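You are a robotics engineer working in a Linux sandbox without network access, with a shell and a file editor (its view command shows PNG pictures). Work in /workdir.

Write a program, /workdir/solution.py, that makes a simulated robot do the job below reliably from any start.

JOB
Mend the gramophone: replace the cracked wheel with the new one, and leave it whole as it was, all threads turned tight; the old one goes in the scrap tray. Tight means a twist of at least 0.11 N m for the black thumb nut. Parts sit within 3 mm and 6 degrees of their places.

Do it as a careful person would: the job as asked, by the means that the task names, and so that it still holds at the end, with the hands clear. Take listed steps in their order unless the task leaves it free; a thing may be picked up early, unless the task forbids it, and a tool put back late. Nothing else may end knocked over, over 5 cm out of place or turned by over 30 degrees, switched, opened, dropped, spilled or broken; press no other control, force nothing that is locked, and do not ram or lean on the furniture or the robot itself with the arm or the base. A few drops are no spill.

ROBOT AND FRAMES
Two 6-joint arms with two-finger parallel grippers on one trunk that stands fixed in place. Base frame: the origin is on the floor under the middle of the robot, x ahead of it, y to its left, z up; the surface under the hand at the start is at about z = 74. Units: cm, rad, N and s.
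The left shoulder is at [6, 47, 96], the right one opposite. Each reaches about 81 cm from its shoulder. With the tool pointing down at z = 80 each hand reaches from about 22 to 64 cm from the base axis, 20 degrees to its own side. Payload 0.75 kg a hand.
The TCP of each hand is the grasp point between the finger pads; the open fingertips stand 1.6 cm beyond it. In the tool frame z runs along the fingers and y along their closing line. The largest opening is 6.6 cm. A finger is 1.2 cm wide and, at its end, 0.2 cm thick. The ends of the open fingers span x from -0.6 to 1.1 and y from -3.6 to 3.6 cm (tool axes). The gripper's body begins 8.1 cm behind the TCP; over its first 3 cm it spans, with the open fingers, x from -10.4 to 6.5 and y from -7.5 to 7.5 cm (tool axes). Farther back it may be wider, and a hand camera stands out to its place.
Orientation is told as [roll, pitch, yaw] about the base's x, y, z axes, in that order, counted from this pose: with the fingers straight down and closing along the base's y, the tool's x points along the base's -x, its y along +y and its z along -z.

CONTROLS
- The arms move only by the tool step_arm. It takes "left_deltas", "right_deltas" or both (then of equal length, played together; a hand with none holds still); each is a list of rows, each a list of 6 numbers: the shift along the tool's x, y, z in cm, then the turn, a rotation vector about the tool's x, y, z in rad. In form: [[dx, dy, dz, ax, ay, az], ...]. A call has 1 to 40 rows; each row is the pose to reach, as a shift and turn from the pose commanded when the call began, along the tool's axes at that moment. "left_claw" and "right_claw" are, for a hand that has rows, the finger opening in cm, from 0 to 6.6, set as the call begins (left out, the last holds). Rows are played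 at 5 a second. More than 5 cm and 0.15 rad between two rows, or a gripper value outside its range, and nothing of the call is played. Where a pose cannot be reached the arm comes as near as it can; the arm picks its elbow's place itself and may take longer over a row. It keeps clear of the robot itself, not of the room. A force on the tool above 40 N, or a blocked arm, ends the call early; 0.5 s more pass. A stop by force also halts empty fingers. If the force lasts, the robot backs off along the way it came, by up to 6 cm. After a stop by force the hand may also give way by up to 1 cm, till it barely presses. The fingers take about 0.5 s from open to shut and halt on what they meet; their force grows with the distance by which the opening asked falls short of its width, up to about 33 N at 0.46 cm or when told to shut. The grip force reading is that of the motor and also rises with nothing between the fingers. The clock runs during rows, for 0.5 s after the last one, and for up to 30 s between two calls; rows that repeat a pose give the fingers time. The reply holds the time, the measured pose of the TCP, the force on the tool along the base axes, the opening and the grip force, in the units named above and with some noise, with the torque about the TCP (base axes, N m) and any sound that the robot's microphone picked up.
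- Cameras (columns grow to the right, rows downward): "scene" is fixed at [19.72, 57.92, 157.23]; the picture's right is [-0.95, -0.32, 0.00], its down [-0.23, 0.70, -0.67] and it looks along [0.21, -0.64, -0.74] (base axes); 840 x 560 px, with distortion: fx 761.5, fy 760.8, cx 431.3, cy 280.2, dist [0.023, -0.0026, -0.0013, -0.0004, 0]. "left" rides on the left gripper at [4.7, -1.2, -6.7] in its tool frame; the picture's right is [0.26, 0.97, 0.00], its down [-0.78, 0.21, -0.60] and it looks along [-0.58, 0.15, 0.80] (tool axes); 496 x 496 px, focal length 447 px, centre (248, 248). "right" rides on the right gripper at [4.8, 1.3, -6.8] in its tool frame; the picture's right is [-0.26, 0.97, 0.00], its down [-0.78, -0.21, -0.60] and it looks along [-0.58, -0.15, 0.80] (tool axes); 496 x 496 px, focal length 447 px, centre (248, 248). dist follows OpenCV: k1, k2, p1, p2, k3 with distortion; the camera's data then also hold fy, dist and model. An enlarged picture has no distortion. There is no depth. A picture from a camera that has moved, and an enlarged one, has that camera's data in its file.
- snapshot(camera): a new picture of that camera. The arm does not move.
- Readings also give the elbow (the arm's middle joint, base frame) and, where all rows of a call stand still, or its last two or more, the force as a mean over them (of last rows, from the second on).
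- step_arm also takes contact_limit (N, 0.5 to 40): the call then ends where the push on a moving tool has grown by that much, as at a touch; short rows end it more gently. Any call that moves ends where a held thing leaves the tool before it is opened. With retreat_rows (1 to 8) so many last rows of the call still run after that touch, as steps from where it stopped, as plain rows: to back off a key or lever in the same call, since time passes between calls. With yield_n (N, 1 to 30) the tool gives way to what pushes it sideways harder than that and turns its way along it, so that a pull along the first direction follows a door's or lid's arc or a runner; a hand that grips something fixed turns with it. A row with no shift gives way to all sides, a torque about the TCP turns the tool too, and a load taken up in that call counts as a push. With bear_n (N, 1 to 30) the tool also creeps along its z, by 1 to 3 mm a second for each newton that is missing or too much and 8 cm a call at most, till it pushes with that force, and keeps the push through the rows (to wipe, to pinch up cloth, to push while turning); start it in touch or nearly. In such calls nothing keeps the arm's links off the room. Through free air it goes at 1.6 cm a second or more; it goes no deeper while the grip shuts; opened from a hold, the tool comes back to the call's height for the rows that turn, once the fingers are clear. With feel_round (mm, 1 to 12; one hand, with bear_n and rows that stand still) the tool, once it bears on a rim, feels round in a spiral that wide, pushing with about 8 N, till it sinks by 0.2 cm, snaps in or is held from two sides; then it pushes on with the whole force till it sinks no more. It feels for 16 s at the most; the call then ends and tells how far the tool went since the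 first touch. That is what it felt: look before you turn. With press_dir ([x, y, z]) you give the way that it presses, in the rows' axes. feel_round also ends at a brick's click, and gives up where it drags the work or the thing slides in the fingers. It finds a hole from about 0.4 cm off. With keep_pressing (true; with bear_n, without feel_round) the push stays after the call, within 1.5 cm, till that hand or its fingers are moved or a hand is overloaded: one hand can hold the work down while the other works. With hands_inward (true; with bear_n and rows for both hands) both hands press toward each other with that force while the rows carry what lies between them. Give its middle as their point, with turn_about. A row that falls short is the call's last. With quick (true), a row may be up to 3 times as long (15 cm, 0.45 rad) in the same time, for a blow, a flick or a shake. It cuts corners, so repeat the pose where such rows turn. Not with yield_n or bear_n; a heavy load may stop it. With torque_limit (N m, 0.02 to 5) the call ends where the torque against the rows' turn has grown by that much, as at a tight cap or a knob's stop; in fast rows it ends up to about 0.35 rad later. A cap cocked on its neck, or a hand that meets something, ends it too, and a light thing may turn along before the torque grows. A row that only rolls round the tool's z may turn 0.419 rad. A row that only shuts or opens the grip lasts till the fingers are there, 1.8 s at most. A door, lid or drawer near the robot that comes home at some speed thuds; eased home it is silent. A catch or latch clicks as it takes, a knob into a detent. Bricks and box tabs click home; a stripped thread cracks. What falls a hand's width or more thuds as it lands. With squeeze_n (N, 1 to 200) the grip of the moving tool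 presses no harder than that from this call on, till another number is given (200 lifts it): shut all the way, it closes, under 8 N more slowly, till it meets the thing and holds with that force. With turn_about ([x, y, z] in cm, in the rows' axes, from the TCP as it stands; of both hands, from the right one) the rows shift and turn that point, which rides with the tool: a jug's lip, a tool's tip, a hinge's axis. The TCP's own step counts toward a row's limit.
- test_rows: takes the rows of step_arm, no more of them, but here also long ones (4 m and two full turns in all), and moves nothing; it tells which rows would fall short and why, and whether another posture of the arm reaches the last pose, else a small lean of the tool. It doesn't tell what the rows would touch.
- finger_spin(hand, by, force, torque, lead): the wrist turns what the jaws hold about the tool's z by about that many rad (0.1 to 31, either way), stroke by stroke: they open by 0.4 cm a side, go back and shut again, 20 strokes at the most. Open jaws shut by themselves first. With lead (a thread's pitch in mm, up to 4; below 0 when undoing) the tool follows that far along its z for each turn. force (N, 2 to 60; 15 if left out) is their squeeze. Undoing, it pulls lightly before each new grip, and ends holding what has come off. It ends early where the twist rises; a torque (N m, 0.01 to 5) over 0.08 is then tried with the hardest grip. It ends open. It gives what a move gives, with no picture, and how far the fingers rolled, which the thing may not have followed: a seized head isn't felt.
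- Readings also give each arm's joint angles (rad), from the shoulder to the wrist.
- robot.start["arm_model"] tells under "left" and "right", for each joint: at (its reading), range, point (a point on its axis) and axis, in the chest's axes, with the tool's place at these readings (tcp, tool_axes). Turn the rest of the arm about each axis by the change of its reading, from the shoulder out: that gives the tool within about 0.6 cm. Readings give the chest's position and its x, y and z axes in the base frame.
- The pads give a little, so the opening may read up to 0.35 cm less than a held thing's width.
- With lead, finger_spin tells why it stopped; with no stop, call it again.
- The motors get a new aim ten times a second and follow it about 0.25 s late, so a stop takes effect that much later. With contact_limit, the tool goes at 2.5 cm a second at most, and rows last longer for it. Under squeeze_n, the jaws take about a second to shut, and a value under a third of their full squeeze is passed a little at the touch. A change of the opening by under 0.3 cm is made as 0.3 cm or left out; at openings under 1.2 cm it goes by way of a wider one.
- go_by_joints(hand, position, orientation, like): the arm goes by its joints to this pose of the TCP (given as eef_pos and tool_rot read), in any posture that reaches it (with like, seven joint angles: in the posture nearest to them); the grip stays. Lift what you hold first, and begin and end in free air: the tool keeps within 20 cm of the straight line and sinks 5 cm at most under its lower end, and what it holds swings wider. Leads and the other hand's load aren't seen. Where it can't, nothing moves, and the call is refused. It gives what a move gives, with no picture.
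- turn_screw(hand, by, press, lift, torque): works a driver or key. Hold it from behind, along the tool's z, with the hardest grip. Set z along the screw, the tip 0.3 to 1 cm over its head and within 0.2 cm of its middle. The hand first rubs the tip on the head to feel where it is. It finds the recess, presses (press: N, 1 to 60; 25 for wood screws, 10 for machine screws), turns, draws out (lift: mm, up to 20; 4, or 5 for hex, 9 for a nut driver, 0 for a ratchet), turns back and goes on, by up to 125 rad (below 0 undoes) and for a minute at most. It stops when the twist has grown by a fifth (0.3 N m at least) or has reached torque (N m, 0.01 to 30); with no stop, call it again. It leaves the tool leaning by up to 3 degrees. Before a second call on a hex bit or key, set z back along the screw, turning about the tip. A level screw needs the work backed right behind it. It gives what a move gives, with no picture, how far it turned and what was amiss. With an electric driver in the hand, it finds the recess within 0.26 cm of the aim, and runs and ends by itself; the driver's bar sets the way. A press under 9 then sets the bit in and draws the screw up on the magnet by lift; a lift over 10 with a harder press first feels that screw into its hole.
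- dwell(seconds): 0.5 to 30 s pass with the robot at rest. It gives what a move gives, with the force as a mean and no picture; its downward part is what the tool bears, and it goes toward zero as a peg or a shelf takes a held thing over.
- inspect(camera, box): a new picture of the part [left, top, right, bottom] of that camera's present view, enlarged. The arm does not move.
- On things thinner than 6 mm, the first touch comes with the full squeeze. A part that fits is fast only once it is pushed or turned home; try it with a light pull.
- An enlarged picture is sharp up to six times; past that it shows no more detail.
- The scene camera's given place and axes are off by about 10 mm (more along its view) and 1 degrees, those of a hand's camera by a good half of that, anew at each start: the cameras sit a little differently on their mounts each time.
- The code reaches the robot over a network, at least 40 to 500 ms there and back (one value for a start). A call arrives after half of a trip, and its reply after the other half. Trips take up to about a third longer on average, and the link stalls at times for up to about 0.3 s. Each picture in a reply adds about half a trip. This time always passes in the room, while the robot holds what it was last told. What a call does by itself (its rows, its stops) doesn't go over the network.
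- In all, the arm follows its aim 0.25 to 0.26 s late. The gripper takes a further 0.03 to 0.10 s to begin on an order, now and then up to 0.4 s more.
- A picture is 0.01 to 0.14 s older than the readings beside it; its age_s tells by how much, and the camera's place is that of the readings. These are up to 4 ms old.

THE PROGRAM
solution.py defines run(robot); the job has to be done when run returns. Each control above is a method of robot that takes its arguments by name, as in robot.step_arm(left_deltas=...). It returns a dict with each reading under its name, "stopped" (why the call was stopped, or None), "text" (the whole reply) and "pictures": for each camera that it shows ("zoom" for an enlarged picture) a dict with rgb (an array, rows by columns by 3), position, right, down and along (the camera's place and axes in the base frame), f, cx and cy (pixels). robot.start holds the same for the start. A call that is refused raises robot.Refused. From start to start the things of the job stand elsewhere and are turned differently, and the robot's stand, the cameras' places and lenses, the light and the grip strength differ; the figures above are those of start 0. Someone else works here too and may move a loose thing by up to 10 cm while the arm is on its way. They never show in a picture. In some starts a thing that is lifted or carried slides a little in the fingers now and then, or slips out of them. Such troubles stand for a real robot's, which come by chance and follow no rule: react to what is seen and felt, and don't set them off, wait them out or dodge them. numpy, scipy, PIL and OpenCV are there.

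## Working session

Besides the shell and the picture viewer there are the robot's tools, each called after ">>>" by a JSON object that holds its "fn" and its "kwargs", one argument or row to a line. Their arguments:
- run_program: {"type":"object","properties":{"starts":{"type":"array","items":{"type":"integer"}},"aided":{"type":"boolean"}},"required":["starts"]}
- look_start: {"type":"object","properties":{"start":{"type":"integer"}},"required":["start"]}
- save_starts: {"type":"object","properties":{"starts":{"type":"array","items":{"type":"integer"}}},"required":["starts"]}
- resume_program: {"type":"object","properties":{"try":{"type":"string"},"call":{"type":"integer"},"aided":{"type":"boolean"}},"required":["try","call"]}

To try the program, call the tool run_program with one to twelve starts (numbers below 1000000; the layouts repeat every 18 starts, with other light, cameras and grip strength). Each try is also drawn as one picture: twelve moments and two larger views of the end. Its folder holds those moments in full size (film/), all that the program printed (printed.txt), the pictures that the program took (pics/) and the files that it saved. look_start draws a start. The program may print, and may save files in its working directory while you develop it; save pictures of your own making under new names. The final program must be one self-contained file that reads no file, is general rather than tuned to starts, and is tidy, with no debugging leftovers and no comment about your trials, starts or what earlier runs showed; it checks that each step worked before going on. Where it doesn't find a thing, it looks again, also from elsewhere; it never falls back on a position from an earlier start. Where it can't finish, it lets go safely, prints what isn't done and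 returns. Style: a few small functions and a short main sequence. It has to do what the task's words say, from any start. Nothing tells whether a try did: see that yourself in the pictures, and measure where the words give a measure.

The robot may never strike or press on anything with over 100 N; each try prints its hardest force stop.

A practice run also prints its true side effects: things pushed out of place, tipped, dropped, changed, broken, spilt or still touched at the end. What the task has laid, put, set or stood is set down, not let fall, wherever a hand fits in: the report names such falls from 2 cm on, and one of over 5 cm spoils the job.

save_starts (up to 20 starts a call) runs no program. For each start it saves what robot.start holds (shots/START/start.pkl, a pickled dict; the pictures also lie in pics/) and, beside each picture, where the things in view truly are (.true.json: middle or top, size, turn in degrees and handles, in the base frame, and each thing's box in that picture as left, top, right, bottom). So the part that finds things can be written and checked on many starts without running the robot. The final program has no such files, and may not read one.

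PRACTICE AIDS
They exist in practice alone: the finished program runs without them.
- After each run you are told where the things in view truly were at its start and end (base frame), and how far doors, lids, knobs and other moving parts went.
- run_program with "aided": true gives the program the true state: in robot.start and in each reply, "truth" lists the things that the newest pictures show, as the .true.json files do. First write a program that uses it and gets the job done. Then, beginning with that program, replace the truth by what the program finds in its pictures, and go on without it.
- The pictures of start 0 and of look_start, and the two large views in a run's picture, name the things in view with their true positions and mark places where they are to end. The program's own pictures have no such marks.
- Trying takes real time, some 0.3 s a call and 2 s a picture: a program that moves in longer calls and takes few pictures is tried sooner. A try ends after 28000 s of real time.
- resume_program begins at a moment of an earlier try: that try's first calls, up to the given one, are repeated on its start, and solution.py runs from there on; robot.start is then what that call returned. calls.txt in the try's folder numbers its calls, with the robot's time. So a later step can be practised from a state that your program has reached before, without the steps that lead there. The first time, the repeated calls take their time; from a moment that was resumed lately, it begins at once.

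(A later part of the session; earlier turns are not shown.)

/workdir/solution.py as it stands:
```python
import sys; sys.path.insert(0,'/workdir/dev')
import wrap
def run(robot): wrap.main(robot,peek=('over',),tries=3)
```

>>> {"fn": "run_program", "kwargs": {
  "starts": [200,202,203,204,205,206,207,208,209,210,211,215],
  "aided": true
}}

```text
start 200: the program ran to its end; ended at 852 s after 444 calls; force stops 0; side effects: none; picture: runs/037_start200/film.png
truly, at the start (base frame, cm): new wheel middle [44.0, -13.0, 75.3], turned -162.0 degrees; gramophone platter middle [48.5, 15.5, 82.6], turned -90.0 degrees; brass spacer middle [48.5, 15.5, 85.2], turned -90.0 degrees; black thumb nut middle [48.5, 15.5, 86.7], turned -90.0 degrees; scrap tray inside top [54.7, -15.1, 74.4], turned -89.0 degrees; spares board middle [39.6, -10.9, 74.4], turned -105.0 degrees; red portable gramophone middle [48.5, 13.0, 80.4], turned -90.0 degrees; scrap tray middle [54.7, -15.1, 75.5], turned -89.0 degrees
truly, at the end (base frame, cm): gramophone platter middle [48.4, 15.5, 82.6], turned -90.0 degrees; brass spacer middle [48.4, 15.6, 85.2], turned -91.0 degrees; black thumb nut middle [48.4, 15.6, 86.7], turned -99.0 degrees; cracked wheel middle [54.8, -15.2, 74.9], turned -38.0 degrees; scrap tray inside top [54.7, -15.0, 74.4], turned -89.0 degrees; spares board middle [39.6, -10.9, 74.4], turned -105.0 degrees; red portable gramophone middle [48.4, 13.1, 80.4], turned -90.0 degrees; scrap tray middle [54.7, -15.0, 75.5], turned -89.0 degrees; gramophone leaflet middle [76.1, 15.2, 87.3], turned -100.0 degrees; small yellow t-shirt middle [56.0, 59.2, 77.0], its own corners (two of the hem, then the upper outer ends) [[50.6, 57.5,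 74.1], [51.9, 63.8, 74.1], [54.2, 68.7, 74.1], [60.5, 57.4, 74.1]], the middle of its top edge [54.8, 64.3, 77.3], 21% lying open; red top cross middle [68.9, 25.5, 138.9], turned -90.0 degrees
439 The thumb nut is tight: the wrist reads 0.49 N m.
end 444 851.6

start 202: the program ran to its end; ended at 846 s after 430 calls; force stops 0; side effects: none; picture: runs/037_start202/film.png
truly, at the start (base frame, cm): new wheel middle [30.1, -9.1, 75.4], turned -179.0 degrees; gramophone platter middle [43.5, 15.5, 82.6], turned -90.0 degrees; brass spacer middle [43.5, 15.5, 85.2], turned -90.0 degrees; black thumb nut middle [43.5, 15.5, 86.7], turned -90.0 degrees; scrap tray inside top [47.6, -17.2, 74.4], turned -108.0 degrees; red portable gramophone middle [43.5, 13.0, 80.4], turned -90.0 degrees; spares board middle [34.5, -12.0, 74.4], turned -90.0 degrees; scrap tray middle [47.6, -17.2, 75.5], turned -108.0 degrees; gramophone leaflet middle [72.1, 17.8, 87.3], turned -87.0 degrees
truly, at the end (base frame, cm): gramophone platter middle [43.5, 15.6, 82.6], turned -90.0 degrees; brass spacer middle [43.5, 15.6, 85.2], turned -91.0 degrees; black thumb nut middle [43.5, 15.5, 86.7], turned -104.0 degrees; cracked wheel middle [47.7, -17.1, 74.9], turned -37.0 degrees; scrap tray inside top [47.9, -17.0, 74.4], turned -107.0 degrees; spares board middle [34.5, -12.0, 74.4], turned -90.0 degrees; scrap tray middle [47.9, -17.0, 75.5], turned -107.0 degrees; red portable gramophone middle [43.5, 13.0, 80.4], turned -90.0 degrees; gramophone leaflet middle [72.1, 17.8, 87.3], turned -87.0 degrees; small yellow t-shirt middle [51.0, 59.2, 77.0], its own corners (two of the hem, then the upper outer ends) [[45.6, 57.6, 74.1], [46.9, 63.8, 74.1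], [49.2, 68.7, 74.1], [55.5, 57.4, 74.1]], the middle of its top edge [49.8, 64.3, 77.3], 21% lying open; red top cross middle [63.9, 25.5, 138.9], turned -90.0 degrees
425 The thumb nut is tight: the wrist reads 0.38 N m.
end 430 846.0

start 203: the program ran to its end; ended at 868 s after 428 calls; force stops 0; side effects: none; picture: runs/037_start203/film.png
truly, at the start (base frame, cm): new wheel middle [32.7, -21.0, 75.2], turned 50.0 degrees; gramophone platter middle [43.5, 10.5, 82.6], turned -90.0 degrees; brass spacer middle [43.5, 10.5, 85.2], turned -90.0 degrees; black thumb nut middle [43.5, 10.5, 86.7], turned -90.0 degrees; scrap tray inside top [47.0, -18.6, 74.4], turned -84.0 degrees; spares board middle [34.3, -14.8, 74.4], turned -84.0 degrees; scrap tray middle [47.0, -18.6, 75.5], turned -84.0 degrees; red portable gramophone middle [43.5, 8.0, 80.4], turned -90.0 degrees; light tent light switch middle [39.4, -54.0, 84.3], turned to -10.0 degrees (shut -10.0, open 10.0)
truly, at the end (base frame, cm): gramophone platter middle [43.5, 10.5, 82.6], turned -89.0 degrees; brass spacer middle [43.5, 10.5, 85.2], turned -97.0 degrees; black thumb nut middle [43.5, 10.5, 86.7], turned -83.0 degrees; cracked wheel middle [46.9, -18.7, 74.9], turned -38.0 degrees; scrap tray inside top [47.1, -18.5, 74.4], turned -84.0 degrees; spares board middle [34.3, -14.8, 74.4], turned -84.0 degrees; scrap tray middle [47.1, -18.5, 75.5], turned -84.0 degrees; red portable gramophone middle [43.5, 8.0, 80.4], turned -90.0 degrees; gramophone leaflet middle [70.4, 15.9, 87.3], turned -88.0 degrees; small yellow t-shirt middle [51.0, 54.2, 77.0], its own corners (two of the hem, then the upper outer ends) [[45.6, 52.6, 74.1], [46.9, 58.8, 74.1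], [49.2, 63.7, 74.1], [55.5, 52.4, 74.1]], the middle of its top edge [49.8, 59.3, 77.3], 21% lying open; red top cross middle [63.9, 20.5, 138.9], turned -90.0 degrees
truly, parts that move: light tent light switch turns from -10 (shut) to 10 (open) degrees: -10 at the start, -10 to -10 on the way, -10 at the end
305 Trouble: the platter slipped out of the fingers
423 The thumb nut is tight: the wrist reads 0.48 N m.
end 428 867.4

start 204: the program ran to its end; ended at 870 s after 437 calls; force stops 0; side effects: none; picture: runs/037_start204/film.png
truly, at the start (base frame, cm): new wheel middle [36.8, -8.2, 75.4], turned 161.0 degrees; gramophone platter middle [43.5, 15.5, 82.6], turned -90.0 degrees; brass spacer middle [43.5, 15.5, 85.2], turned -90.0 degrees; black thumb nut middle [43.5, 15.5, 86.7], turned -90.0 degrees; scrap tray inside top [48.4, -14.8, 74.4], turned -100.0 degrees; red portable gramophone middle [43.5, 13.0, 80.4], turned -90.0 degrees; spares board middle [34.1, -12.1, 74.4], turned -108.0 degrees; scrap tray middle [48.4, -14.8, 75.5], turned -100.0 degrees
truly, at the end (base frame, cm): gramophone platter middle [43.5, 15.5, 82.6], turned -90.0 degrees; brass spacer middle [43.5, 15.5, 85.2], turned -90.0 degrees; black thumb nut middle [43.5, 15.5, 86.7], turned -109.0 degrees; cracked wheel middle [48.3, -14.6, 74.9], turned -38.0 degrees; scrap tray inside top [48.6, -14.7, 74.4], turned -100.0 degrees; spares board middle [34.0, -12.1, 74.4], turned -108.0 degrees; red portable gramophone middle [43.5, 13.0, 80.4], turned -90.0 degrees; scrap tray middle [48.6, -14.7, 75.5], turned -100.0 degrees; gramophone leaflet middle [73.5, 18.4, 87.3], turned -93.0 degrees
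100 Trouble: the fingers missed the spacer
432 The thumb nut is tight: the wrist reads 0.48 N m.
end 437 869.7

start 205: the program ran to its end; ended at 870 s after 455 calls; force stops 0; side effects: none; picture: runs/037_start205/film.png
truly, at the start (base frame, cm): new wheel middle [43.4, -14.4, 75.4], turned -108.0 degrees; gramophone platter middle [53.5, 15.5, 82.6], turned -90.0 degrees; brass spacer middle [53.5, 15.5, 85.2], turned -90.0 degrees; black thumb nut middle [53.5, 15.5, 86.7], turned -90.0 degrees; scrap tray inside top [58.0, -13.4, 74.4], turned -88.0 degrees; spares board middle [44.1, -10.0, 74.4], turned -73.0 degrees; scrap tray middle [58.0, -13.4, 75.5], turned -88.0 degrees; red portable gramophone middle [53.5, 13.0, 80.4], turned -90.0 degrees
truly, at the end (base frame, cm): gramophone platter middle [53.4, 15.5, 82.6], turned -90.0 degrees; brass spacer middle [53.4, 15.5, 85.2], turned -90.0 degrees; black thumb nut middle [53.4, 15.5, 86.7], turned -111.0 degrees; cracked wheel middle [58.1, -12.9, 74.9], turned -32.0 degrees; scrap tray inside top [58.1, -13.4, 74.4], turned -88.0 degrees; spares board middle [44.1, -9.9, 74.4], turned -73.0 degrees; red portable gramophone middle [53.4, 13.0, 80.4], turned -90.0 degrees; scrap tray middle [58.1, -13.4, 75.5], turned -88.0 degrees; gramophone leaflet middle [79.2, 18.7, 87.3], turned -98.0 degrees
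450 The thumb nut is tight: the wrist reads 0.59 N m.
end 455 870.0

start 206: the program ran to its end; ended at 912 s after 446 calls; force stops 0; side effects: none; picture: runs/037_start206/film.png
truly, at the start (base frame, cm): new wheel middle [42.8, -17.3, 75.4], turned -48.0 degrees; gramophone platter middle [48.5, 15.5, 82.6], turned -90.0 degrees; brass spacer middle [48.5, 15.5, 85.2], turned -90.0 degrees; black thumb nut middle [48.5, 15.5, 86.7], turned -90.0 degrees; scrap tray inside top [56.0, -15.5, 74.4], turned -119.0 degrees; spares board middle [39.9, -12.5, 74.4], turned -91.0 degrees; red portable gramophone middle [48.5, 13.0, 80.4], turned -90.0 degrees; scrap tray middle [56.0, -15.5, 75.5], turned -119.0 degrees
truly, at the end (base frame, cm): gramophone platter middle [48.5, 15.5, 82.6], turned -90.0 degrees; brass spacer middle [48.5, 15.5, 85.2], turned -90.0 degrees; black thumb nut middle [48.5, 15.5, 86.7], turned -98.0 degrees; cracked wheel middle [56.3, -15.1, 74.9], turned -38.0 degrees; scrap tray inside top [56.1, -15.4, 74.4], turned -119.0 degrees; spares board middle [39.9, -12.5, 74.4], turned -91.0 degrees; red portable gramophone middle [48.5, 13.0, 80.4], turned -90.0 degrees; scrap tray middle [56.1, -15.4, 75.5], turned -119.0 degrees; gramophone leaflet middle [75.1, 17.6, 87.3], turned -99.0 degrees
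truly, parts that move: props drawer slides from 0 (shut) to 328 (open) mm: 0 at the start, 0 to 0 on the way, 0 at the end
441 The thumb nut is tight: the wrist reads 0.4 N m.
end 446 911.0

start 207: the program ran to its end; ended at 996 s after 422 calls; force stops 0; side effects: none; picture: runs/037_start207/film.png
truly, at the start (base frame, cm): new wheel middle [31.2, -22.3, 75.4], turned 111.0 degrees; gramophone platter middle [43.5, 10.5, 82.6], turned -90.0 degrees; brass spacer middle [43.5, 10.5, 85.2], turned -90.0 degrees; black thumb nut middle [43.5, 10.5, 86.7], turned -90.0 degrees; scrap tray inside top [49.2, -16.8, 74.4], turned -100.0 degrees; red portable gramophone middle [43.5, 8.0, 80.4], turned -90.0 degrees; spares board middle [34.9, -22.3, 74.4], turned -79.0 degrees; scrap tray middle [49.2, -16.8, 75.5], turned -100.0 degrees; gramophone leaflet middle [67.4, 6.2, 87.3], turned -89.0 degrees
truly, at the end (base frame, cm): gramophone platter middle [43.5, 10.5, 82.6], turned -89.0 degrees; brass spacer middle [43.5, 10.5, 85.2], turned -90.0 degrees; black thumb nut middle [43.5, 10.5, 86.7], turned -92.0 degrees; cracked wheel middle [49.1, -17.0, 74.9], turned -38.0 degrees; scrap tray inside top [49.4, -16.6, 74.4], turned -100.0 degrees; spares board middle [34.9, -22.3, 74.4], turned -79.0 degrees; red portable gramophone middle [43.5, 8.0, 80.4], turned -90.0 degrees; scrap tray middle [49.4, -16.6, 75.5], turned -100.0 degrees; gramophone leaflet middle [67.4, 6.2, 87.3], turned -89.0 degrees
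417 The thumb nut is tight: the wrist reads 0.43 N m.
end 422 995.2

start 208: the program ran to its end; ended at 907 s after 437 calls; force stops 0; side effects: none; picture: runs/037_start208/film.png
truly, at the start (base frame, cm): new wheel middle [39.7, -23.0, 75.4], turned 73.0 degrees; gramophone platter middle [48.5, 10.5, 82.6], turned -90.0 degrees; brass spacer middle [48.5, 10.5, 85.2], turned -90.0 degrees; black thumb nut middle [48.5, 10.5, 86.7], turned -90.0 degrees; scrap tray inside top [53.4, -21.8, 74.4], turned -94.0 degrees; spares board middle [39.5, -18.4, 74.4], turned -116.0 degrees; scrap tray middle [53.4, -21.8, 75.5], turned -94.0 degrees; small yellow t-shirt middle [56.0, 54.2, 77.0], its own corners (two of the hem, then the upper outer ends) [[50.6, 52.5, 74.1], [51.9, 58.8, 74.1], [54.2, 63.7, 74.1], [60.5, 52.4, 74.1]], the middle of its top edge [54.8, 59.3, 77.3], 21% lying open; red portable gramophone middle [48.5, 8.0, 80.4], turned -90.0 degrees
truly, at the end (base frame, cm): gramophone platter middle [48.5, 10.5, 82.6], turned -90.0 degrees; brass spacer middle [48.4, 10.5, 85.2], turned -90.0 degrees; black thumb nut middle [48.5, 10.5, 86.7], turned -93.0 degrees; cracked wheel middle [53.8, -21.3, 74.9], turned -38.0 degrees; scrap tray inside top [53.8, -21.7, 74.4], turned -94.0 degrees; spares board middle [39.5, -18.4, 74.4], turned -116.0 degrees; scrap tray middle [53.8, -21.7, 75.5], turned -94.0 degrees; red portable gramophone middle [48.5, 8.0, 80.4], turned -90.0 degrees; gramophone leaflet middle [76.4, 12.9, 87.3], turned -81.0 degrees; small yellow t-shirt middle [56.0, 54.2, 77.0], its own corners (two of the hem, then the upper outer ends) [[50.6, 52.5, 74.1], [51.9, 58.8, 74.1], [54.2, 63.7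, 74.1], [60.5, 52.4, 74.1]], the middle of its top edge [54.8, 59.3, 77.3], 21% lying open
truly, parts that move: props drawer slides from 0 (shut) to 328 (open) mm: 0 at the start, 0 to 0 on the way, 0 at the end
432 The thumb nut is tight: the wrist reads 0.41 N m.
end 437 906.8

start 209: the program ran to its end; ended at 853 s after 432 calls; force stops 0; side effects: none; picture: runs/037_start209/film.png
truly, at the start (base frame, cm): new wheel middle [37.4, -15.1, 75.4], turned -98.0 degrees; gramophone platter middle [43.5, 15.5, 82.6], turned -90.0 degrees; brass spacer middle [43.5, 15.5, 85.2], turned -90.0 degrees; black thumb nut middle [43.5, 15.5, 86.7], turned -90.0 degrees; scrap tray inside top [49.6, -16.4, 74.4], turned -85.0 degrees; spares board middle [32.7, -12.7, 74.4], turned -85.0 degrees; small yellow t-shirt middle [51.0, 59.2, 77.0], its own corners (two of the hem, then the upper outer ends) [[45.6, 57.6, 74.1], [46.8, 63.8, 74.1], [49.2, 68.8, 74.1], [55.5, 57.4, 74.1]], the middle of its top edge [49.8, 64.3, 77.3], 21% lying open; scrap tray middle [49.6, -16.4, 75.5], turned -85.0 degrees; light tent light switch middle [39.4, -49.0, 84.3], turned to -10.0 degrees (shut -10.0, open 10.0); red portable gramophone middle [43.5, 13.0, 80.4], turned -90.0 degrees
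truly, at the end (base frame, cm): gramophone platter middle [43.4, 15.5, 82.6], turned -88.0 degrees; brass spacer middle [43.4, 15.6, 85.2], turned -102.0 degrees; black thumb nut middle [43.4, 15.6, 86.7], turned -83.0 degrees; cracked wheel middle [49.8, -16.5, 74.9], turned -36.0 degrees; scrap tray inside top [49.7, -16.4, 74.4], turned -85.0 degrees; spares board middle [32.7, -12.6, 74.4], turned -84.0 degrees; red portable gramophone middle [43.4, 13.1, 80.4], turned -90.0 degrees; scrap tray middle [49.7, -16.4, 75.5], turned -85.0 degrees; light tent light switch middle [39.4, -49.0, 84.3], turned to -10.0 degrees (shut -10.0, open 10.0); small yellow t-shirt middle [51.0, 59.2, 77.0], its own corners (two of the hem, then the upper outer ends) [[45.6, 57.6, 74.1], [46.8, 63.8, 74.1], [49.2, 68.8, 74.1], [55.5, 57.4, 74.1]], the middle of its top edge [49.8, 64.3, 77.3], 21% lying open; gramophone leaflet middle [70.5, 2.7, 87.3], turned -80.0 degrees
truly, parts that move: light tent light switch turns from -10 (shut) to 10 (open) degrees: -10 at the start, -10 to -10 on the way, -10 at the end
427 The thumb nut is tight: the wrist reads 0.36 N m.
end 432 853.1

start 210: the program ran to its end; ended at 887 s after 419 calls; force stops 0; side effects: none; picture: runs/037_start210/film.png
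truly, at the start (base frame, cm): new wheel middle [34.2, -11.2, 75.2], turned -18.0 degrees; gramophone platter middle [43.5, 10.5, 82.6], turned -90.0 degrees; brass spacer middle [43.5, 10.5, 85.2], turned -90.0 degrees; black thumb nut middle [43.5, 10.5, 86.7], turned -90.0 degrees; scrap tray inside top [48.4, -18.4, 74.4], turned -100.0 degrees; red portable gramophone middle [43.5, 8.0, 80.4], turned -90.0 degrees; spares board middle [33.5, -17.0, 74.4], turned -89.0 degrees; scrap tray middle [48.4, -18.4, 75.5], turned -100.0 degrees; gramophone leaflet middle [69.7, 14.5, 87.3], turned -100.0 degrees
truly, at the end (base frame, cm): gramophone platter middle [43.5, 10.6, 82.6], turned -91.0 degrees; brass spacer middle [43.5, 10.6, 85.2], turned -92.0 degrees; black thumb nut middle [43.5, 10.5, 86.7], turned -91.0 degrees; cracked wheel middle [48.3, -18.3, 74.9], turned -38.0 degrees; scrap tray inside top [48.5, -18.4, 74.4], turned -100.0 degrees; spares board middle [33.5, -17.0, 74.4], turned -89.0 degrees; red portable gramophone middle [43.5, 8.0, 80.4], turned -90.0 degrees; scrap tray middle [48.5, -18.4, 75.5], turned -100.0 degrees; gramophone leaflet middle [69.7, 14.5, 87.3], turned -100.0 degrees
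414 The thumb nut is tight: the wrist reads 0.51 N m.
end 419 886.8

start 211: the program ran to its end; ended at 933 s after 469 calls; force stops 0; side effects: none; picture: runs/037_start211/film.png
truly, at the start (base frame, cm): new wheel middle [33.3, -8.3, 75.4], turned -21.0 degrees; gramophone platter middle [43.5, 20.5, 82.6], turned -90.0 degrees; brass spacer middle [43.5, 20.5, 85.2], turned -90.0 degrees; black thumb nut middle [43.5, 20.5, 86.7], turned -90.0 degrees; scrap tray inside top [50.7, -4.8, 74.4], turned -81.0 degrees; spares board middle [37.2, -10.3, 74.4], turned -85.0 degrees; red portable gramophone middle [43.5, 18.0, 80.4], turned -90.0 degrees; scrap tray middle [50.7, -4.8, 75.5], turned -81.0 degrees; gramophone leaflet middle [71.1, 23.5, 87.3], turned -88.0 degrees; light tent light switch middle [39.4, -44.0, 84.3], turned to -10.0 degrees (shut -10.0, open 10.0); small yellow t-shirt middle [51.0, 64.2, 77.0], its own corners (two of the hem, then the upper outer ends) [[45.6, 62.6, 74.1], [46.9, 68.8, 74.1], [49.2, 73.7, 74.1], [55.5, 62.4, 74.1]], the middle of its top edge [49.9, 69.3, 77.3], 21% lying open
truly, at the end (base frame, cm): gramophone platter middle [43.4, 20.6, 82.6], turned -90.0 degrees; brass spacer middle [43.4, 20.7, 85.2], turned -90.0 degrees; black thumb nut middle [43.4, 20.6, 86.7], turned -107.0 degrees; cracked wheel middle [50.7, -5.3, 74.9], turned -37.0 degrees; scrap tray inside top [50.7, -5.3, 74.4], turned -80.0 degrees; spares board middle [37.2, -10.3, 74.4], turned -85.0 degrees; red portable gramophone middle [43.4, 18.1, 80.4], turned -90.0 degrees; scrap tray middle [50.7, -5.3, 75.5], turned -80.0 degrees; light tent light switch middle [39.4, -44.0, 84.3], turned to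 -10.0 degrees (shut -10.0, open 10.0); gramophone leaflet middle [71.1, 23.5, 87.3], turned -88.0 degrees; small yellow t-shirt middle [51.0, 64.2, 77.0], its own corners (two of the hem, then the upper outer ends) [[45.6, 62.6, 74.1], [46.9, 68.8, 74.1], [49.2, 73.7, 74.1], [55.5, 62.4, 74.1]], the middle of its top edge [49.9, 69.3, 77.3], 21% lying open
truly, parts that move: light tent light switch turns from -10 (shut) to 10 (open) degrees: -10 at the start, -10 to -10 on the way, -10 at the end
398 Trouble: the thread did not take
464 The thumb nut is tight: the wrist reads 0.64 N m.
end 469 932.5

start 215: the program ran to its end; ended at 858 s after 441 calls; force stops 0; side effects: none; picture: runs/037_start215/film.png
truly, at the start (base frame, cm): new wheel middle [35.4, -12.0, 75.4], turned 173.0 degrees; gramophone platter middle [48.5, 20.5, 82.6], turned -90.0 degrees; brass spacer middle [48.5, 20.5, 85.2], turned -90.0 degrees; black thumb nut middle [48.5, 20.5, 86.7], turned -90.0 degrees; scrap tray inside top [55.0, -12.9, 74.4], turned -121.0 degrees; spares board middle [36.1, -7.1, 74.4], turned -82.0 degrees; red portable gramophone middle [48.5, 18.0, 80.4], turned -90.0 degrees; scrap tray middle [55.0, -12.9, 75.5], turned -121.0 degrees
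truly, at the end (base frame, cm): gramophone platter middle [48.4, 20.6, 82.6], turned -91.0 degrees; brass spacer middle [48.4, 20.6, 85.2], turned -91.0 degrees; black thumb nut middle [48.4, 20.6, 86.7], turned -104.0 degrees; cracked wheel middle [55.0, -12.6, 74.9], turned -37.0 degrees; scrap tray inside top [55.1, -12.9, 74.4], turned -121.0 degrees; spares board middle [36.1, -7.0, 74.4], turned -83.0 degrees; red portable gramophone middle [48.4, 18.1, 80.4], turned -90.0 degrees; scrap tray middle [55.1, -12.9, 75.5], turned -121.0 degrees; gramophone leaflet middle [77.2, 12.2, 87.3], turned -95.0 degrees; red top cross middle [68.9, 30.5, 138.9], turned -90.0 degrees
436 The thumb nut is tight: the wrist reads 0.41 N m.
end 441 858.1
```

```bash
cd /workdir/dev; ls; cat build.py; wc -l eyes.py arms.py job.py; ls ../runs | tail -30
```

```text
C.pkl
C2.pkl
C3.pkl
D.pkl
F.pkl
G.pkl
M.pkl
V.pkl
__pycache__
a1.py
a2.py
a3.py
a4.py
a5.py
arms.py
b1.py
b2.py
b3.py
b4.py
b5.py
b6.py
b7.py
base.py
build.py
c1.py
c2.py
c3.py
c4.py
c5.py
c6.py
d1.py
d2.py
d3.py
d4.py
d5.py
d6.py
d7.py
d8.py
d9.py
e1.py
e2.py
e3.py
e4.py
e5.py
e6.py
e7.py
e8.py
ed.py
eyes.py
job.py
mont.py
old
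plot.py
proto.py
solution_v1.py
v1
vis.py
wrap.py
import re,subprocess
HEAD='''"""Mend the gramophone: take it apart, scrap the cracked wheel, fit the new one and put it together again.

Places are in cm in the work frame, which is found by sight: its origin is on the table under the spindle,
x runs to the back of the case and z up.
"""
'''
def body(f):
    s=open(f).read()
    s=re.sub(r'^from (eyes|arms) import \*\n\n','',s)
    s=s.split('\n\ndef trace(')[0]
    return ''.join(l for l in s.splitlines(True) if not l.strip().startswith('trace('))
s=HEAD+'\n\n'.join(body(f) for f in('eyes.py','arms.py','job.py'))
open('../solution.py','w').write(s)
compile(s,'solution.py','exec')
print(len(s.splitlines()),'lines; long:',[(i+1,len(l)) for i,l in enumerate(s.splitlines()) if len(l)>120])
  266 eyes.py
  147 arms.py
  429 job.py
  842 total
030_start110
030_start112
030_start113
030_start114
030_start115
031_start44
032_start44
033_start116
033_start117
033_start118
033_start119
033_start120
033_start121
033_start122
033_start123
034_start117
035_start118
036_start120
037_start200
037_start202
037_start203
037_start204
037_start205
037_start206
037_start207
037_start208
037_start209
037_start210
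037_start211
037_start215
```

```bash
cd /workdir/dev; python build.py; sed -n 1,420p ../solution.py
```

```text
822 lines; long: []
"""Mend the gramophone: take it apart, scrap the cracked wheel, fit the new one and put it together again.

Places are in cm in the work frame, which is found by sight: its origin is on the table under the spindle,
x runs to the back of the case and z up.
"""
from dataclasses import dataclass
from functools import partial
from itertools import cycle

import cv2
import numpy as np
from scipy.ndimage import gaussian_filter, map_coordinates
from scipy.optimize import least_squares
from scipy.spatial.transform import Rotation

UP = np.array([0.0, 0.0, 1.0])
CIRCLE = np.array([[np.cos(a), np.sin(a), 0] for a in np.linspace(0, 2 * np.pi, 48, endpoint=False)])
FINGERS_DOWN = np.diag([-1.0, 1.0, -1.0])
SHOULDER = {"left": np.array([6.0, 47.0, 96.0]), "right": np.array([6.0, -47.0, 96.0])}
WRIST_TO_TCP = 20.0
FINGERTIP = 1.6
OPEN = 6.6
TABLE_HEIGHT = 74.0

# Outline of one finger in tool axes, its inner face at y = 0.
FINGER = np.array([[1.44, 1.65, -1.5], [0.8, 0.3, 1.6], [0.8, 0, 1.6], [-0.15, 0, 1.6], [-1.8, 0.47, -3]])
# Corners of the gramophone's cream deck.
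DECK = np.array([[10.41, -15.48, 5.8], [10.41, 10.12, 5.8], [-10.21, 10.12, 5.8], [-10.21, -15.48, 5.8]])

# A hand's calibration: place and yaw of the work frame, joint offsets, shift and turn of the camera.
ORIGIN, YAW, JOINTS, CAMERA_SHIFT, CAMERA_TURN = slice(0, 3), 3, slice(4, 10), slice(10, 13), slice(13, 16)
CALIBRATION_SPREAD = np.r_[20, 20, 1, 0.3, 0.01, 0.015, 0.015, [0.05] * 3, [0.7] * 3, [0.008] * 3]


@dataclass(eq=False)
class Part:
    name: str
    drums: list  # radius, bottom and top of the cylinders that make its outline
    seat: np.ndarray  # the middle of its foot in the whole gramophone
    entry: float  # the height of its foot where it meets the top of its pin
    width: float  # the opening of the fingers that hold it
    grip: float = 1.85  # the height of the TCP over its foot
    yaw: float = 0.0  # of the hand at its seat
    brass: bool = False
    parking: np.ndarray = None  # where it is put aside
    place: np.ndarray = None  # where it is thought to lie while it is loose


STUD = np.array([-3.83, 3.9, 0.0])
WHEEL_DRUMS = [(2.52, 0.2, 0.82), (1.96, 0.96, 1.0)]
NUT = Part("thumb nut", [(1.37, 0.15, 1.45)], 11.85 * UP, 12.7, 2.62)
SPACER = Part("spacer", [(1.18, 0, 1.2), (1.18, 1.2, 1.2)], 10.6 * UP, 12.7, 2.27, brass=True)
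PLATTER = Part("platter", [(8.11, 2.35, 2.58), (8.43, 2.37, 2.5), (1.8, 3.78, 3.97)], 6.6 * UP, 10.7, 3.56, 4.5)
CAP = Part("cap", [(0.75, 0.05, 1.2), (0.75, 1.2, 1.2)], STUD + 7.3 * UP, 8.15, 1.37, yaw=-0.9)
OLD = Part("cracked wheel", WHEEL_DRUMS, STUD + 6.3 * UP, 8.15, 4.92, yaw=-0.9)
NEW = Part("new wheel", WHEEL_DRUMS, STUD + 6.3 * UP, 8.15, 4.92, yaw=-0.9, brass=True)
PARTS = NUT, SPACER, PLATTER, CAP, OLD, NEW


def unit(v):
    return v / (np.linalg.norm(v, axis=-1, keepdims=True) + 1e-12)


def turn(vector):
    return Rotation.from_rotvec(vector).as_matrix()


def turn_vector(matrix):
    return Rotation.from_matrix(matrix).as_rotvec()


class Posture:
    """One arm as a reply reads it."""

    def __init__(self, reply, side):
        self.width = reply[side + "_width"]
        self.tcp = np.array(reply[side + "_eef_pos"])
        self.axes = Rotation.from_euler("xyz", reply[side + "_tool_rot"]).as_matrix() @ FINGERS_DOWN
        shoulder, elbow, along = SHOULDER[side], np.array(reply[side + "_elbow"]), self.axes[:, 2]
        wrist = self.tcp - WRIST_TO_TCP * along
        across, forearm = unit(np.cross(UP, wrist - shoulder)), unit(wrist - elbow)
        wrist_hinge = turn(reply[side + "_joint angles"][4] * forearm) @ across
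        hinges = np.array([UP, across, across, forearm, wrist_hinge, along])
        levers = self.tcp - np.array([shoulder, shoulder, elbow, wrist, wrist, wrist])
        self.jacobian = np.hstack([np.cross(hinges, levers), hinges]).T

    def pose(self, calibration):
        """The true place and axes of the tool in the work frame."""
        error, frame = self.jacobian @ calibration[JOINTS], turn(-calibration[YAW] * UP)
        return frame @ (self.tcp + error[:3] - calibration[ORIGIN]), frame @ turn(error[3:]) @ self.axes


# Seeing


def sample(image, pixels):
    return map_coordinates(image, [pixels[..., 1], pixels[..., 0]], order=1, cval=np.nan)


def normals(line):
    return unit(np.gradient(line, axis=-2)[..., ::-1] * [1, -1])


class View:
    """A hand camera's picture. Outlines run so that their normals point to the brighter side."""

    def __init__(self, picture, posture):
        self.posture, self.focal = posture, picture["f"]
        self.centre = np.array([picture["cx"], picture["cy"]]) - 0.5
        self.mount = (picture["position"] - posture.tcp) @ posture.axes
        self.aim = posture.axes.T @ np.array([picture["right"], picture["down"], picture["along"]]).T
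        self.red, self.green, self.blue = (gaussian_filter(c + 10.0, 0.7) for c in np.moveaxis(picture["rgb"], 2, 0))

    def tool_pixels(self, points, calibration):
        rays = (points - self.mount - calibration[CAMERA_SHIFT]) @ (turn(calibration[CAMERA_TURN]) @ self.aim)
        return self.focal * rays[..., :2] / np.maximum(rays[..., 2:], 0.1) + self.centre

    def pixels(self, points, calibration):
        tcp, axes = self.posture.pose(calibration)
        return self.tool_pixels((points - tcp) @ axes, calibration)

    def eye(self, calibration):
        tcp, axes = self.posture.pose(calibration)
        return tcp + axes @ (self.mount + calibration[CAMERA_SHIFT])

    def fingers(self):
        finger = FINGER + [0, self.posture.width / 2, 0]
        return finger[::-1], finger * [1, -1, 1]

    def finger_edges(self):
        sides = [(a, b) for finger in self.fingers() for a, b in zip(finger, finger[1:])]
        return np.array([np.linspace(a, b, 22)[1:-1] for a, b in sides if np.linalg.norm(a - b) > 0.5])

    def unhidden(self, calibration):
        """A picture that is 1 where the fingers leave the view free and nan elsewhere."""
        hidden = np.zeros(self.green.shape, np.uint8)
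        for finger in self.fingers():
            corners = self.tool_pixels(finger, calibration)
            corners[[0, -1]] += 9 * (corners[[0, -1]] - corners[[1, -2]])
            cv2.fillPoly(hidden, [corners.astype(np.int32)], 1)
        return np.where(cv2.dilate(hidden, np.ones((7, 7))), np.nan, 1.0)

    def matcher(self, blur, free=1.0):
        """A function that tells, from -1 to 1, how well each point of some outlines follows an edge."""
        slopes = [gaussian_filter(np.log(c), blur, (0, 1)) + 1j * gaussian_filter(np.log(c), blur, (1, 0))
                  for c in (self.red, self.green, self.blue)]
        size = np.sqrt(np.mean(np.abs(slopes) ** 2, 0)) + 1e-9
        field = free * np.mean(np.square(slopes), 0) / (size * (size + 0.03 / blur))
        return lambda lines: np.nan_to_num((sample(field, lines) * (normals(lines) @ [1, -1j]) ** 2).real)

    def edges_near(self, lines, reach, free=1.0):
        """For each point of some outlines: whether an edge is near, its pixel and its normal."""
        normal, steps = normals(lines).reshape(-1, 1, 2), np.arange(-reach - 1, reach + 1.1, 0.5)
        path = lines.reshape(-1, 1, 2) + steps[:, None] * normal
        profile = np.mean([sample(self.green * free, path + k * normal[..., ::-1] * [1, -1]) for k in (-2, 0, 2)], 0)
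        rise, steps = np.nan_to_num(profile[:, 4:] - profile[:, :-4]), steps[2:-2]
        best = (rise * np.exp(-0.5 * (steps / reach) ** 2)).argmax(1)[:, None]
        peak = np.take_along_axis(rise, best, 1)
        weight = np.maximum(rise - peak / 2, 0) * (abs(steps - steps[best]) <= 2) + 1e-9
        found = lines.reshape(-1, 2) + (weight @ steps / weight.sum(1))[:, None] * normal[:, 0]
        return (peak[:, 0] > 12) & ~np.isnan(profile).any(1), found, normal[:, 0]


def deck_edges():
    return np.array([np.linspace(a, b, 34)[1:-1] for a, b in zip(DECK, np.roll(DECK, -1, 0))])


def finger_misfit(view, calibration, reach):
    """A function that tells how many pixels a calibration puts the fingers' edges off."""
    edges = view.finger_edges()
    seen, found, normal = view.edges_near(view.tool_pixels(edges, calibration), reach)
    points = edges.reshape(-1, 3)[seen]
    return lambda c: ((view.tool_pixels(points, c) - found[seen]) * normal[seen]).sum(1)


def deck_misfit(view, calibration, reach):
    """The same for the line where the cream deck meets the red case, as far as the deck does not hide it."""
    edges, redness = deck_edges(), view.red / view.green
    seen, found, normal = view.edges_near(view.pixels(edges, calibration), reach, view.unhidden(calibration))
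    seen &= sample(redness, found - 2.5 * normal) > 1.2 * sample(redness, found + 3 * normal)
    outward = np.cross(unit(np.gradient(edges, axis=1)), UP) + 0.7 * UP
    seen &= ((view.eye(calibration) - edges) * outward).sum(2).ravel() > 0
    points = edges.reshape(-1, 3)[seen]
    return lambda c: ((view.pixels(points, c) - found[seen]) * normal[seen]).sum(1)


def height_misfit(view, calibration, reach):
    """The same for the hand's height over the table, which its readings give to about 2 mm."""
    return lambda c: 10 * (view.posture.pose(c)[0] - view.posture.tcp + TABLE_HEIGHT)[2:]


def fit(evidence, calibration, prior, spread, reaches=(20, 10, 5, 3)):
    """The calibration near the prior that lays the known outlines onto the edges in some views."""
    x = (calibration - prior) / spread
    for reach in reaches:
        misfits = [misfit(view, prior + x * spread, reach) for misfit, view in evidence]
        x = least_squares(lambda x: np.concatenate(
            [np.arcsinh(misfit(prior + x * spread) * 4 / reach) for misfit in misfits] + [1.5 * x]), x, max_nfev=15).x
    return prior + x * spread


def seek(score, spread, grain, matchers):
    """The offsets within a spread that score best, narrowed down from blurred edges to sharp ones."""
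    random = np.random.default_rng(0)
    count = int(np.clip(np.prod(1 + np.divide(spread, grain)), 4000, 20000))
    guesses = random.uniform(-1, 1, (count, len(spread))) * spread
    for stage, matcher in enumerate(np.repeat(matchers, 6)):
        scores = score(guesses, matcher)
        best = guesses[np.argsort(-scores)[:30]]
        steps = random.normal(size=(300, len(spread))) * grain * 0.85 ** stage
        guesses = np.clip(np.vstack([best, best.repeat(10, 0) + steps]), np.negative(spread), spread)
    return best[0], scores.max()


def rough_camera(view, calibration):
    """Shift the camera in a calibration to where the fingers are seen from."""
    def score(shifts, matcher):
        return matcher(view.tool_pixels(view.finger_edges() - shifts[:, None, None], calibration)).mean((1, 2))

    calibration[CAMERA_SHIFT] += seek(score, [2.2] * 3, [0.13] * 3, [view.matcher(6), view.matcher(3)])[0]


def rough_deck(view, calibration):
    """Shift the work frame in a calibration to where the deck and the platter are seen."""
    outline = np.concatenate([deck_edges()[:, ::4], (8.3 * CIRCLE + 9.1 * UP).reshape(-1, 8, 3)])

    def score(poses, matcher):
        points = outline @ turn(-poses[:, 3:] * UP)[:, None] + poses[:, None, None, :3]
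        return matcher(view.pixels(points, calibration)).mean((1, 2))

    matchers = [view.matcher(blur, view.unhidden(calibration)) for blur in (7, 4)]
    best, _ = seek(score, [14, 14, 0, 0.3], [0.6, 0.6, 1, 0.06], matchers)
    calibration[ORIGIN] += turn(calibration[YAW] * UP) @ best[:3]
    calibration[YAW] += best[3]


def deck_fits(views, calibration):
    misfits = [abs(deck_misfit(view, calibration, 3)(calibration)) for view in views]
    return sum(map(len, misfits)) >= 20 * len(views) and all(np.median(m) < 1.5 for m in misfits if len(m) > 10)


def spot(view, calibration, part, near, reach, rise, tilt=0.0):
    """Look for a part within some reach of a place: its foot, its axis and how well it matches."""
    radius, height = part.drums[0][0], np.mean(part.drums[0][1:])
    radii, bottoms, tops = np.array(part.drums + [(0.65 * radius, height, height)]).T[..., None]
    eye, brass = view.eye(calibration), 1.0 * (view.red > 2 * view.blue)

    def score(offsets, matcher):
        feet, tilts = near + offsets[:, :3], turn(-np.c_[offsets[:, 3:], np.zeros(len(offsets))])
        heights = np.where(((eye - feet) @ CIRCLE.T)[:, None] > radii, bottoms, tops)
        rings = (radii[..., None] * CIRCLE + heights[..., None] * UP) @ tilts[:, None]
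        lines = view.pixels(rings + feet[:, None, None], calibration)
        share = np.nan_to_num(sample(brass, lines[:, -1])).mean(1)
        return (share > 0.4 if part.brass else share < 0.2) * matcher(lines[:, :-1]).mean((1, 2))

    pixel = np.linalg.norm(eye - near) / view.focal
    blurs = np.geomspace(np.clip(min(radius / 9, reach / 5) / pixel, 2, 6), 1, 3)
    matchers = [view.matcher(blur, view.unhidden(calibration)) for blur in blurs]
    grain = pixel * blurs[0] * np.array([1, 1, 2, 0.7, 0.7])
    best, match = seek(score, [reach, reach, rise, tilt, tilt], grain, matchers)
    return near + best[:3], turn(np.r_[best[3:], 0]) @ UP, match


def spot_tray(view, calibration):
    """The middle of the blue scrap tray's floor, or None."""
    steps = np.arange(-25, 25, 0.25)
    grid = np.stack(np.meshgrid(steps + 5, steps - 30, [2.2]), -1)[:, :, 0]
    blue = sample((view.blue > 1.8 * view.red) * view.unhidden(calibration), view.pixels(grid, calibration)) > 0.5
    count, labels = cv2.connectedComponents(blue.astype(np.uint8))
    patch = max((grid[labels == k][:, :2] for k in range(1, count)), key=len, default=[])
    return np.r_[cv2.minAreaRect(np.float32(patch))[0], 0.4] if len(patch) > 500 else None


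# Moving

DEAD_BAND = np.array([0.004, 0.011, 0.004, 0, 0, 0])  # rad by which friction holds each joint back
SOFTNESS = np.array([0, 1, 0.6, 0, 0, 0])  # how the joints share in giving way to an upward push
SAG = 0.025  # rad by which the tool hangs below its command
CLEAR = 16.5  # the height at which the TCP passes over the gramophone


class Trouble(Exception):
    """A step did not work."""


def require(condition, complaint):
    if not condition:
        raise Trouble(complaint)


def facing(yaw, lean=0.0):
    """The axes of a tool that points down, or down and ahead by a lean."""
    return turn(yaw * UP) @ turn([0, -lean, 0]) @ FINGERS_DOWN


class Hand:
    """One arm with its camera, moved in the work frame."""

    def __init__(self, robot, side):
        self.robot, self.side, self.other = robot, side, None
        self.calibration = np.zeros(len(CALIBRATION_SPREAD))
        self.load = None  # the part that it carries
        self.hold, self.lean = None, 0.0  # where that part's foot is in tool axes, and the lean that keeps it level
        self.heard = ""
        self.note(robot.start)

    def note(self, reply):
        self.stopped, self.posture = reply.get("stopped") or "", Posture(reply, self.side)
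        self.push, self.twist = reply[self.side + "_force"][2], reply[self.side + "_ft_torque"][2]
        self.heard += "".join(line for line in reply["text"].splitlines() if line.startswith("heard"))

    @property
    def place(self):
        return self.posture.pose(self.calibration)[0]

    @property
    def axes(self):
        return self.posture.pose(self.calibration)[1]

    @property
    def shoulder(self):
        return (SHOULDER[self.side] - self.calibration[ORIGIN]) @ turn(self.calibration[YAW] * UP)

    def heading(self, place):
        """The direction from the shoulder to a place."""
        x, y, _ = place - self.shoulder
        return np.arctan2(y, x)

    def look(self):
        self.note(self.robot.dwell(seconds=0.5))
        return View(self.robot.snapshot(camera=self.side)["pictures"][self.side], self.posture)

    def row(self, twist):
        """A shift and turn in base axes as a row; the commanded axes lead the sagging tool."""
        commanded = turn(-SAG * self.posture.jacobian[3:, 1]) @ self.posture.axes
        return np.r_[twist[:3] @ commanded, twist[3:] @ self.posture.axes]

    def play(self, rows, claw=None, **options):
        """Play some rows and check that the load is still in the fingers."""
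        if claw is not None:
            options[self.side + "_claw"] = claw
        self.note(self.robot.step_arm(**{self.side + "_deltas": np.array(rows, float).tolist()}, **options))
        part = self.load
        if part and ("left the tool" in self.stopped or self.posture.width < part.width / 2):
            part.place, self.load = self.place * [1, 1, 0], None
            raise Trouble(f"the {part.name} slipped out of the fingers")

    def claw(self, width):
        self.play(np.zeros((3, 6)), width)

    def move(self, place, axes=None, claw=None, speed=3.0, circle=0.0):
        """Go straight to a pose, overshooting each joint's friction; there, feel round in a spiral if asked."""
        jacobian, tool = self.posture.jacobian, self.posture.axes
        twist = np.r_[turn(self.calibration[YAW] * UP) @ (place - self.place),
                      np.zeros(3) if axes is None else tool @ turn_vector(self.axes.T @ axes)]
        moving = np.clip(np.linalg.solve(jacobian, twist) / [0.002, 0.004, 0.008, 1, 1, 1], -1, 1)
        goal, kick = self.row(twist), self.row(jacobian @ (DEAD_BAND * moving))
        count = int(min(37, max(np.linalg.norm(goal[:3]) / speed, np.linalg.norm(goal[3:]) / 0.125))) + 1
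        swings = [circle * k / (38 - count) * CIRCLE[6 * k % 48] for k in range(1, 39 - count)] if circle else []
        self.play([goal * min(1, (k + 1) / count) + kick for k in range(count + 1)]
                  + [goal + kick + self.row(np.r_[s, np.cross(tool[:, 2], s) / WRIST_TO_TCP]) for s in swings]
                  + [goal], claw)

    def settle(self, place, axes, within, **options):
        """Move and correct till the tool is within some distance of a place or bears on something."""
        for attempt in range(6):
            self.move(place, axes, **options)
            if np.linalg.norm(place - self.place) < within + 0.02 * attempt or self.push > 8:
                break

    def travel(self, place, axes, **options):
        """Rise clear of the gramophone, cross over and come down to a place."""
        height = CLEAR + (self.hold[2] - 2 if self.load else 0)
        if self.place[2] < height - 1:
            self.move(np.r_[self.place[:2], height])
        self.move(np.r_[place[:2], max(height, place[2])], axes, **options)
        if place[2] < height:
            self.move(place, axes)

    def lower(self, height):
        """Go down till the tool bears on something or reaches a height."""
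        for _ in range(5):
            self.move(np.r_[self.place[:2], height], speed=0.5)
            if self.push > 4 or self.place[2] < height + 0.1:
                break

    def press(self, depth):
        """Aim past what the tool touches, in the direction in which the soft arm pushes straight down."""
        jacobian = self.posture.jacobian
        twist = jacobian @ (SOFTNESS * jacobian[2])
        self.play(np.linspace(0, self.row(-depth * twist / twist[2]), 3 + int(abs(depth)))[1:])

    def pull(self, force, rise):
        """Pull upward, harder and harder up to a force, and tell whether the hand came up."""
        height = self.place[2]
        for _ in range(20):
            self.press(-0.45)
            if self.place[2] > height + rise or self.push < -force:
                break
        return self.place[2] > height + rise

    def roll(self, angle, claw=None, step=0.38, **options):
        angles = np.r_[0, 0, np.linspace(0, angle, int(abs(angle) / step) + 2)]
        self.play(np.outer(angles, [0, 0, 0, 0, 0, 1]), claw, **options)

    def release(self):
        self.load = None
        self.claw(min(6.6, self.posture.width + 1.1))
        self.move(self.place + 4 * UP)


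# Finding things

# Places and yaws from which each hand sees the deck's edges.
DECK_LOOKS = {
    "left": [(-13, 0, 28, 0), (-9, 8, 26, -0.8), (-6, 12, 24, 0), (-4, 0, 21, 0), (-3, 4, 21, -1.5),
             (0, 13, 25, -1.55)],
    "right": [(-17, -25, 23, 0.9), (-22, -18, 22, 0.5), (-14, -32, 18, 1), (-14, -23, 22, 1.4)]}
# Middles of the patches of table and gramophone that each hand searches for a loose part.
SEARCH = {
```

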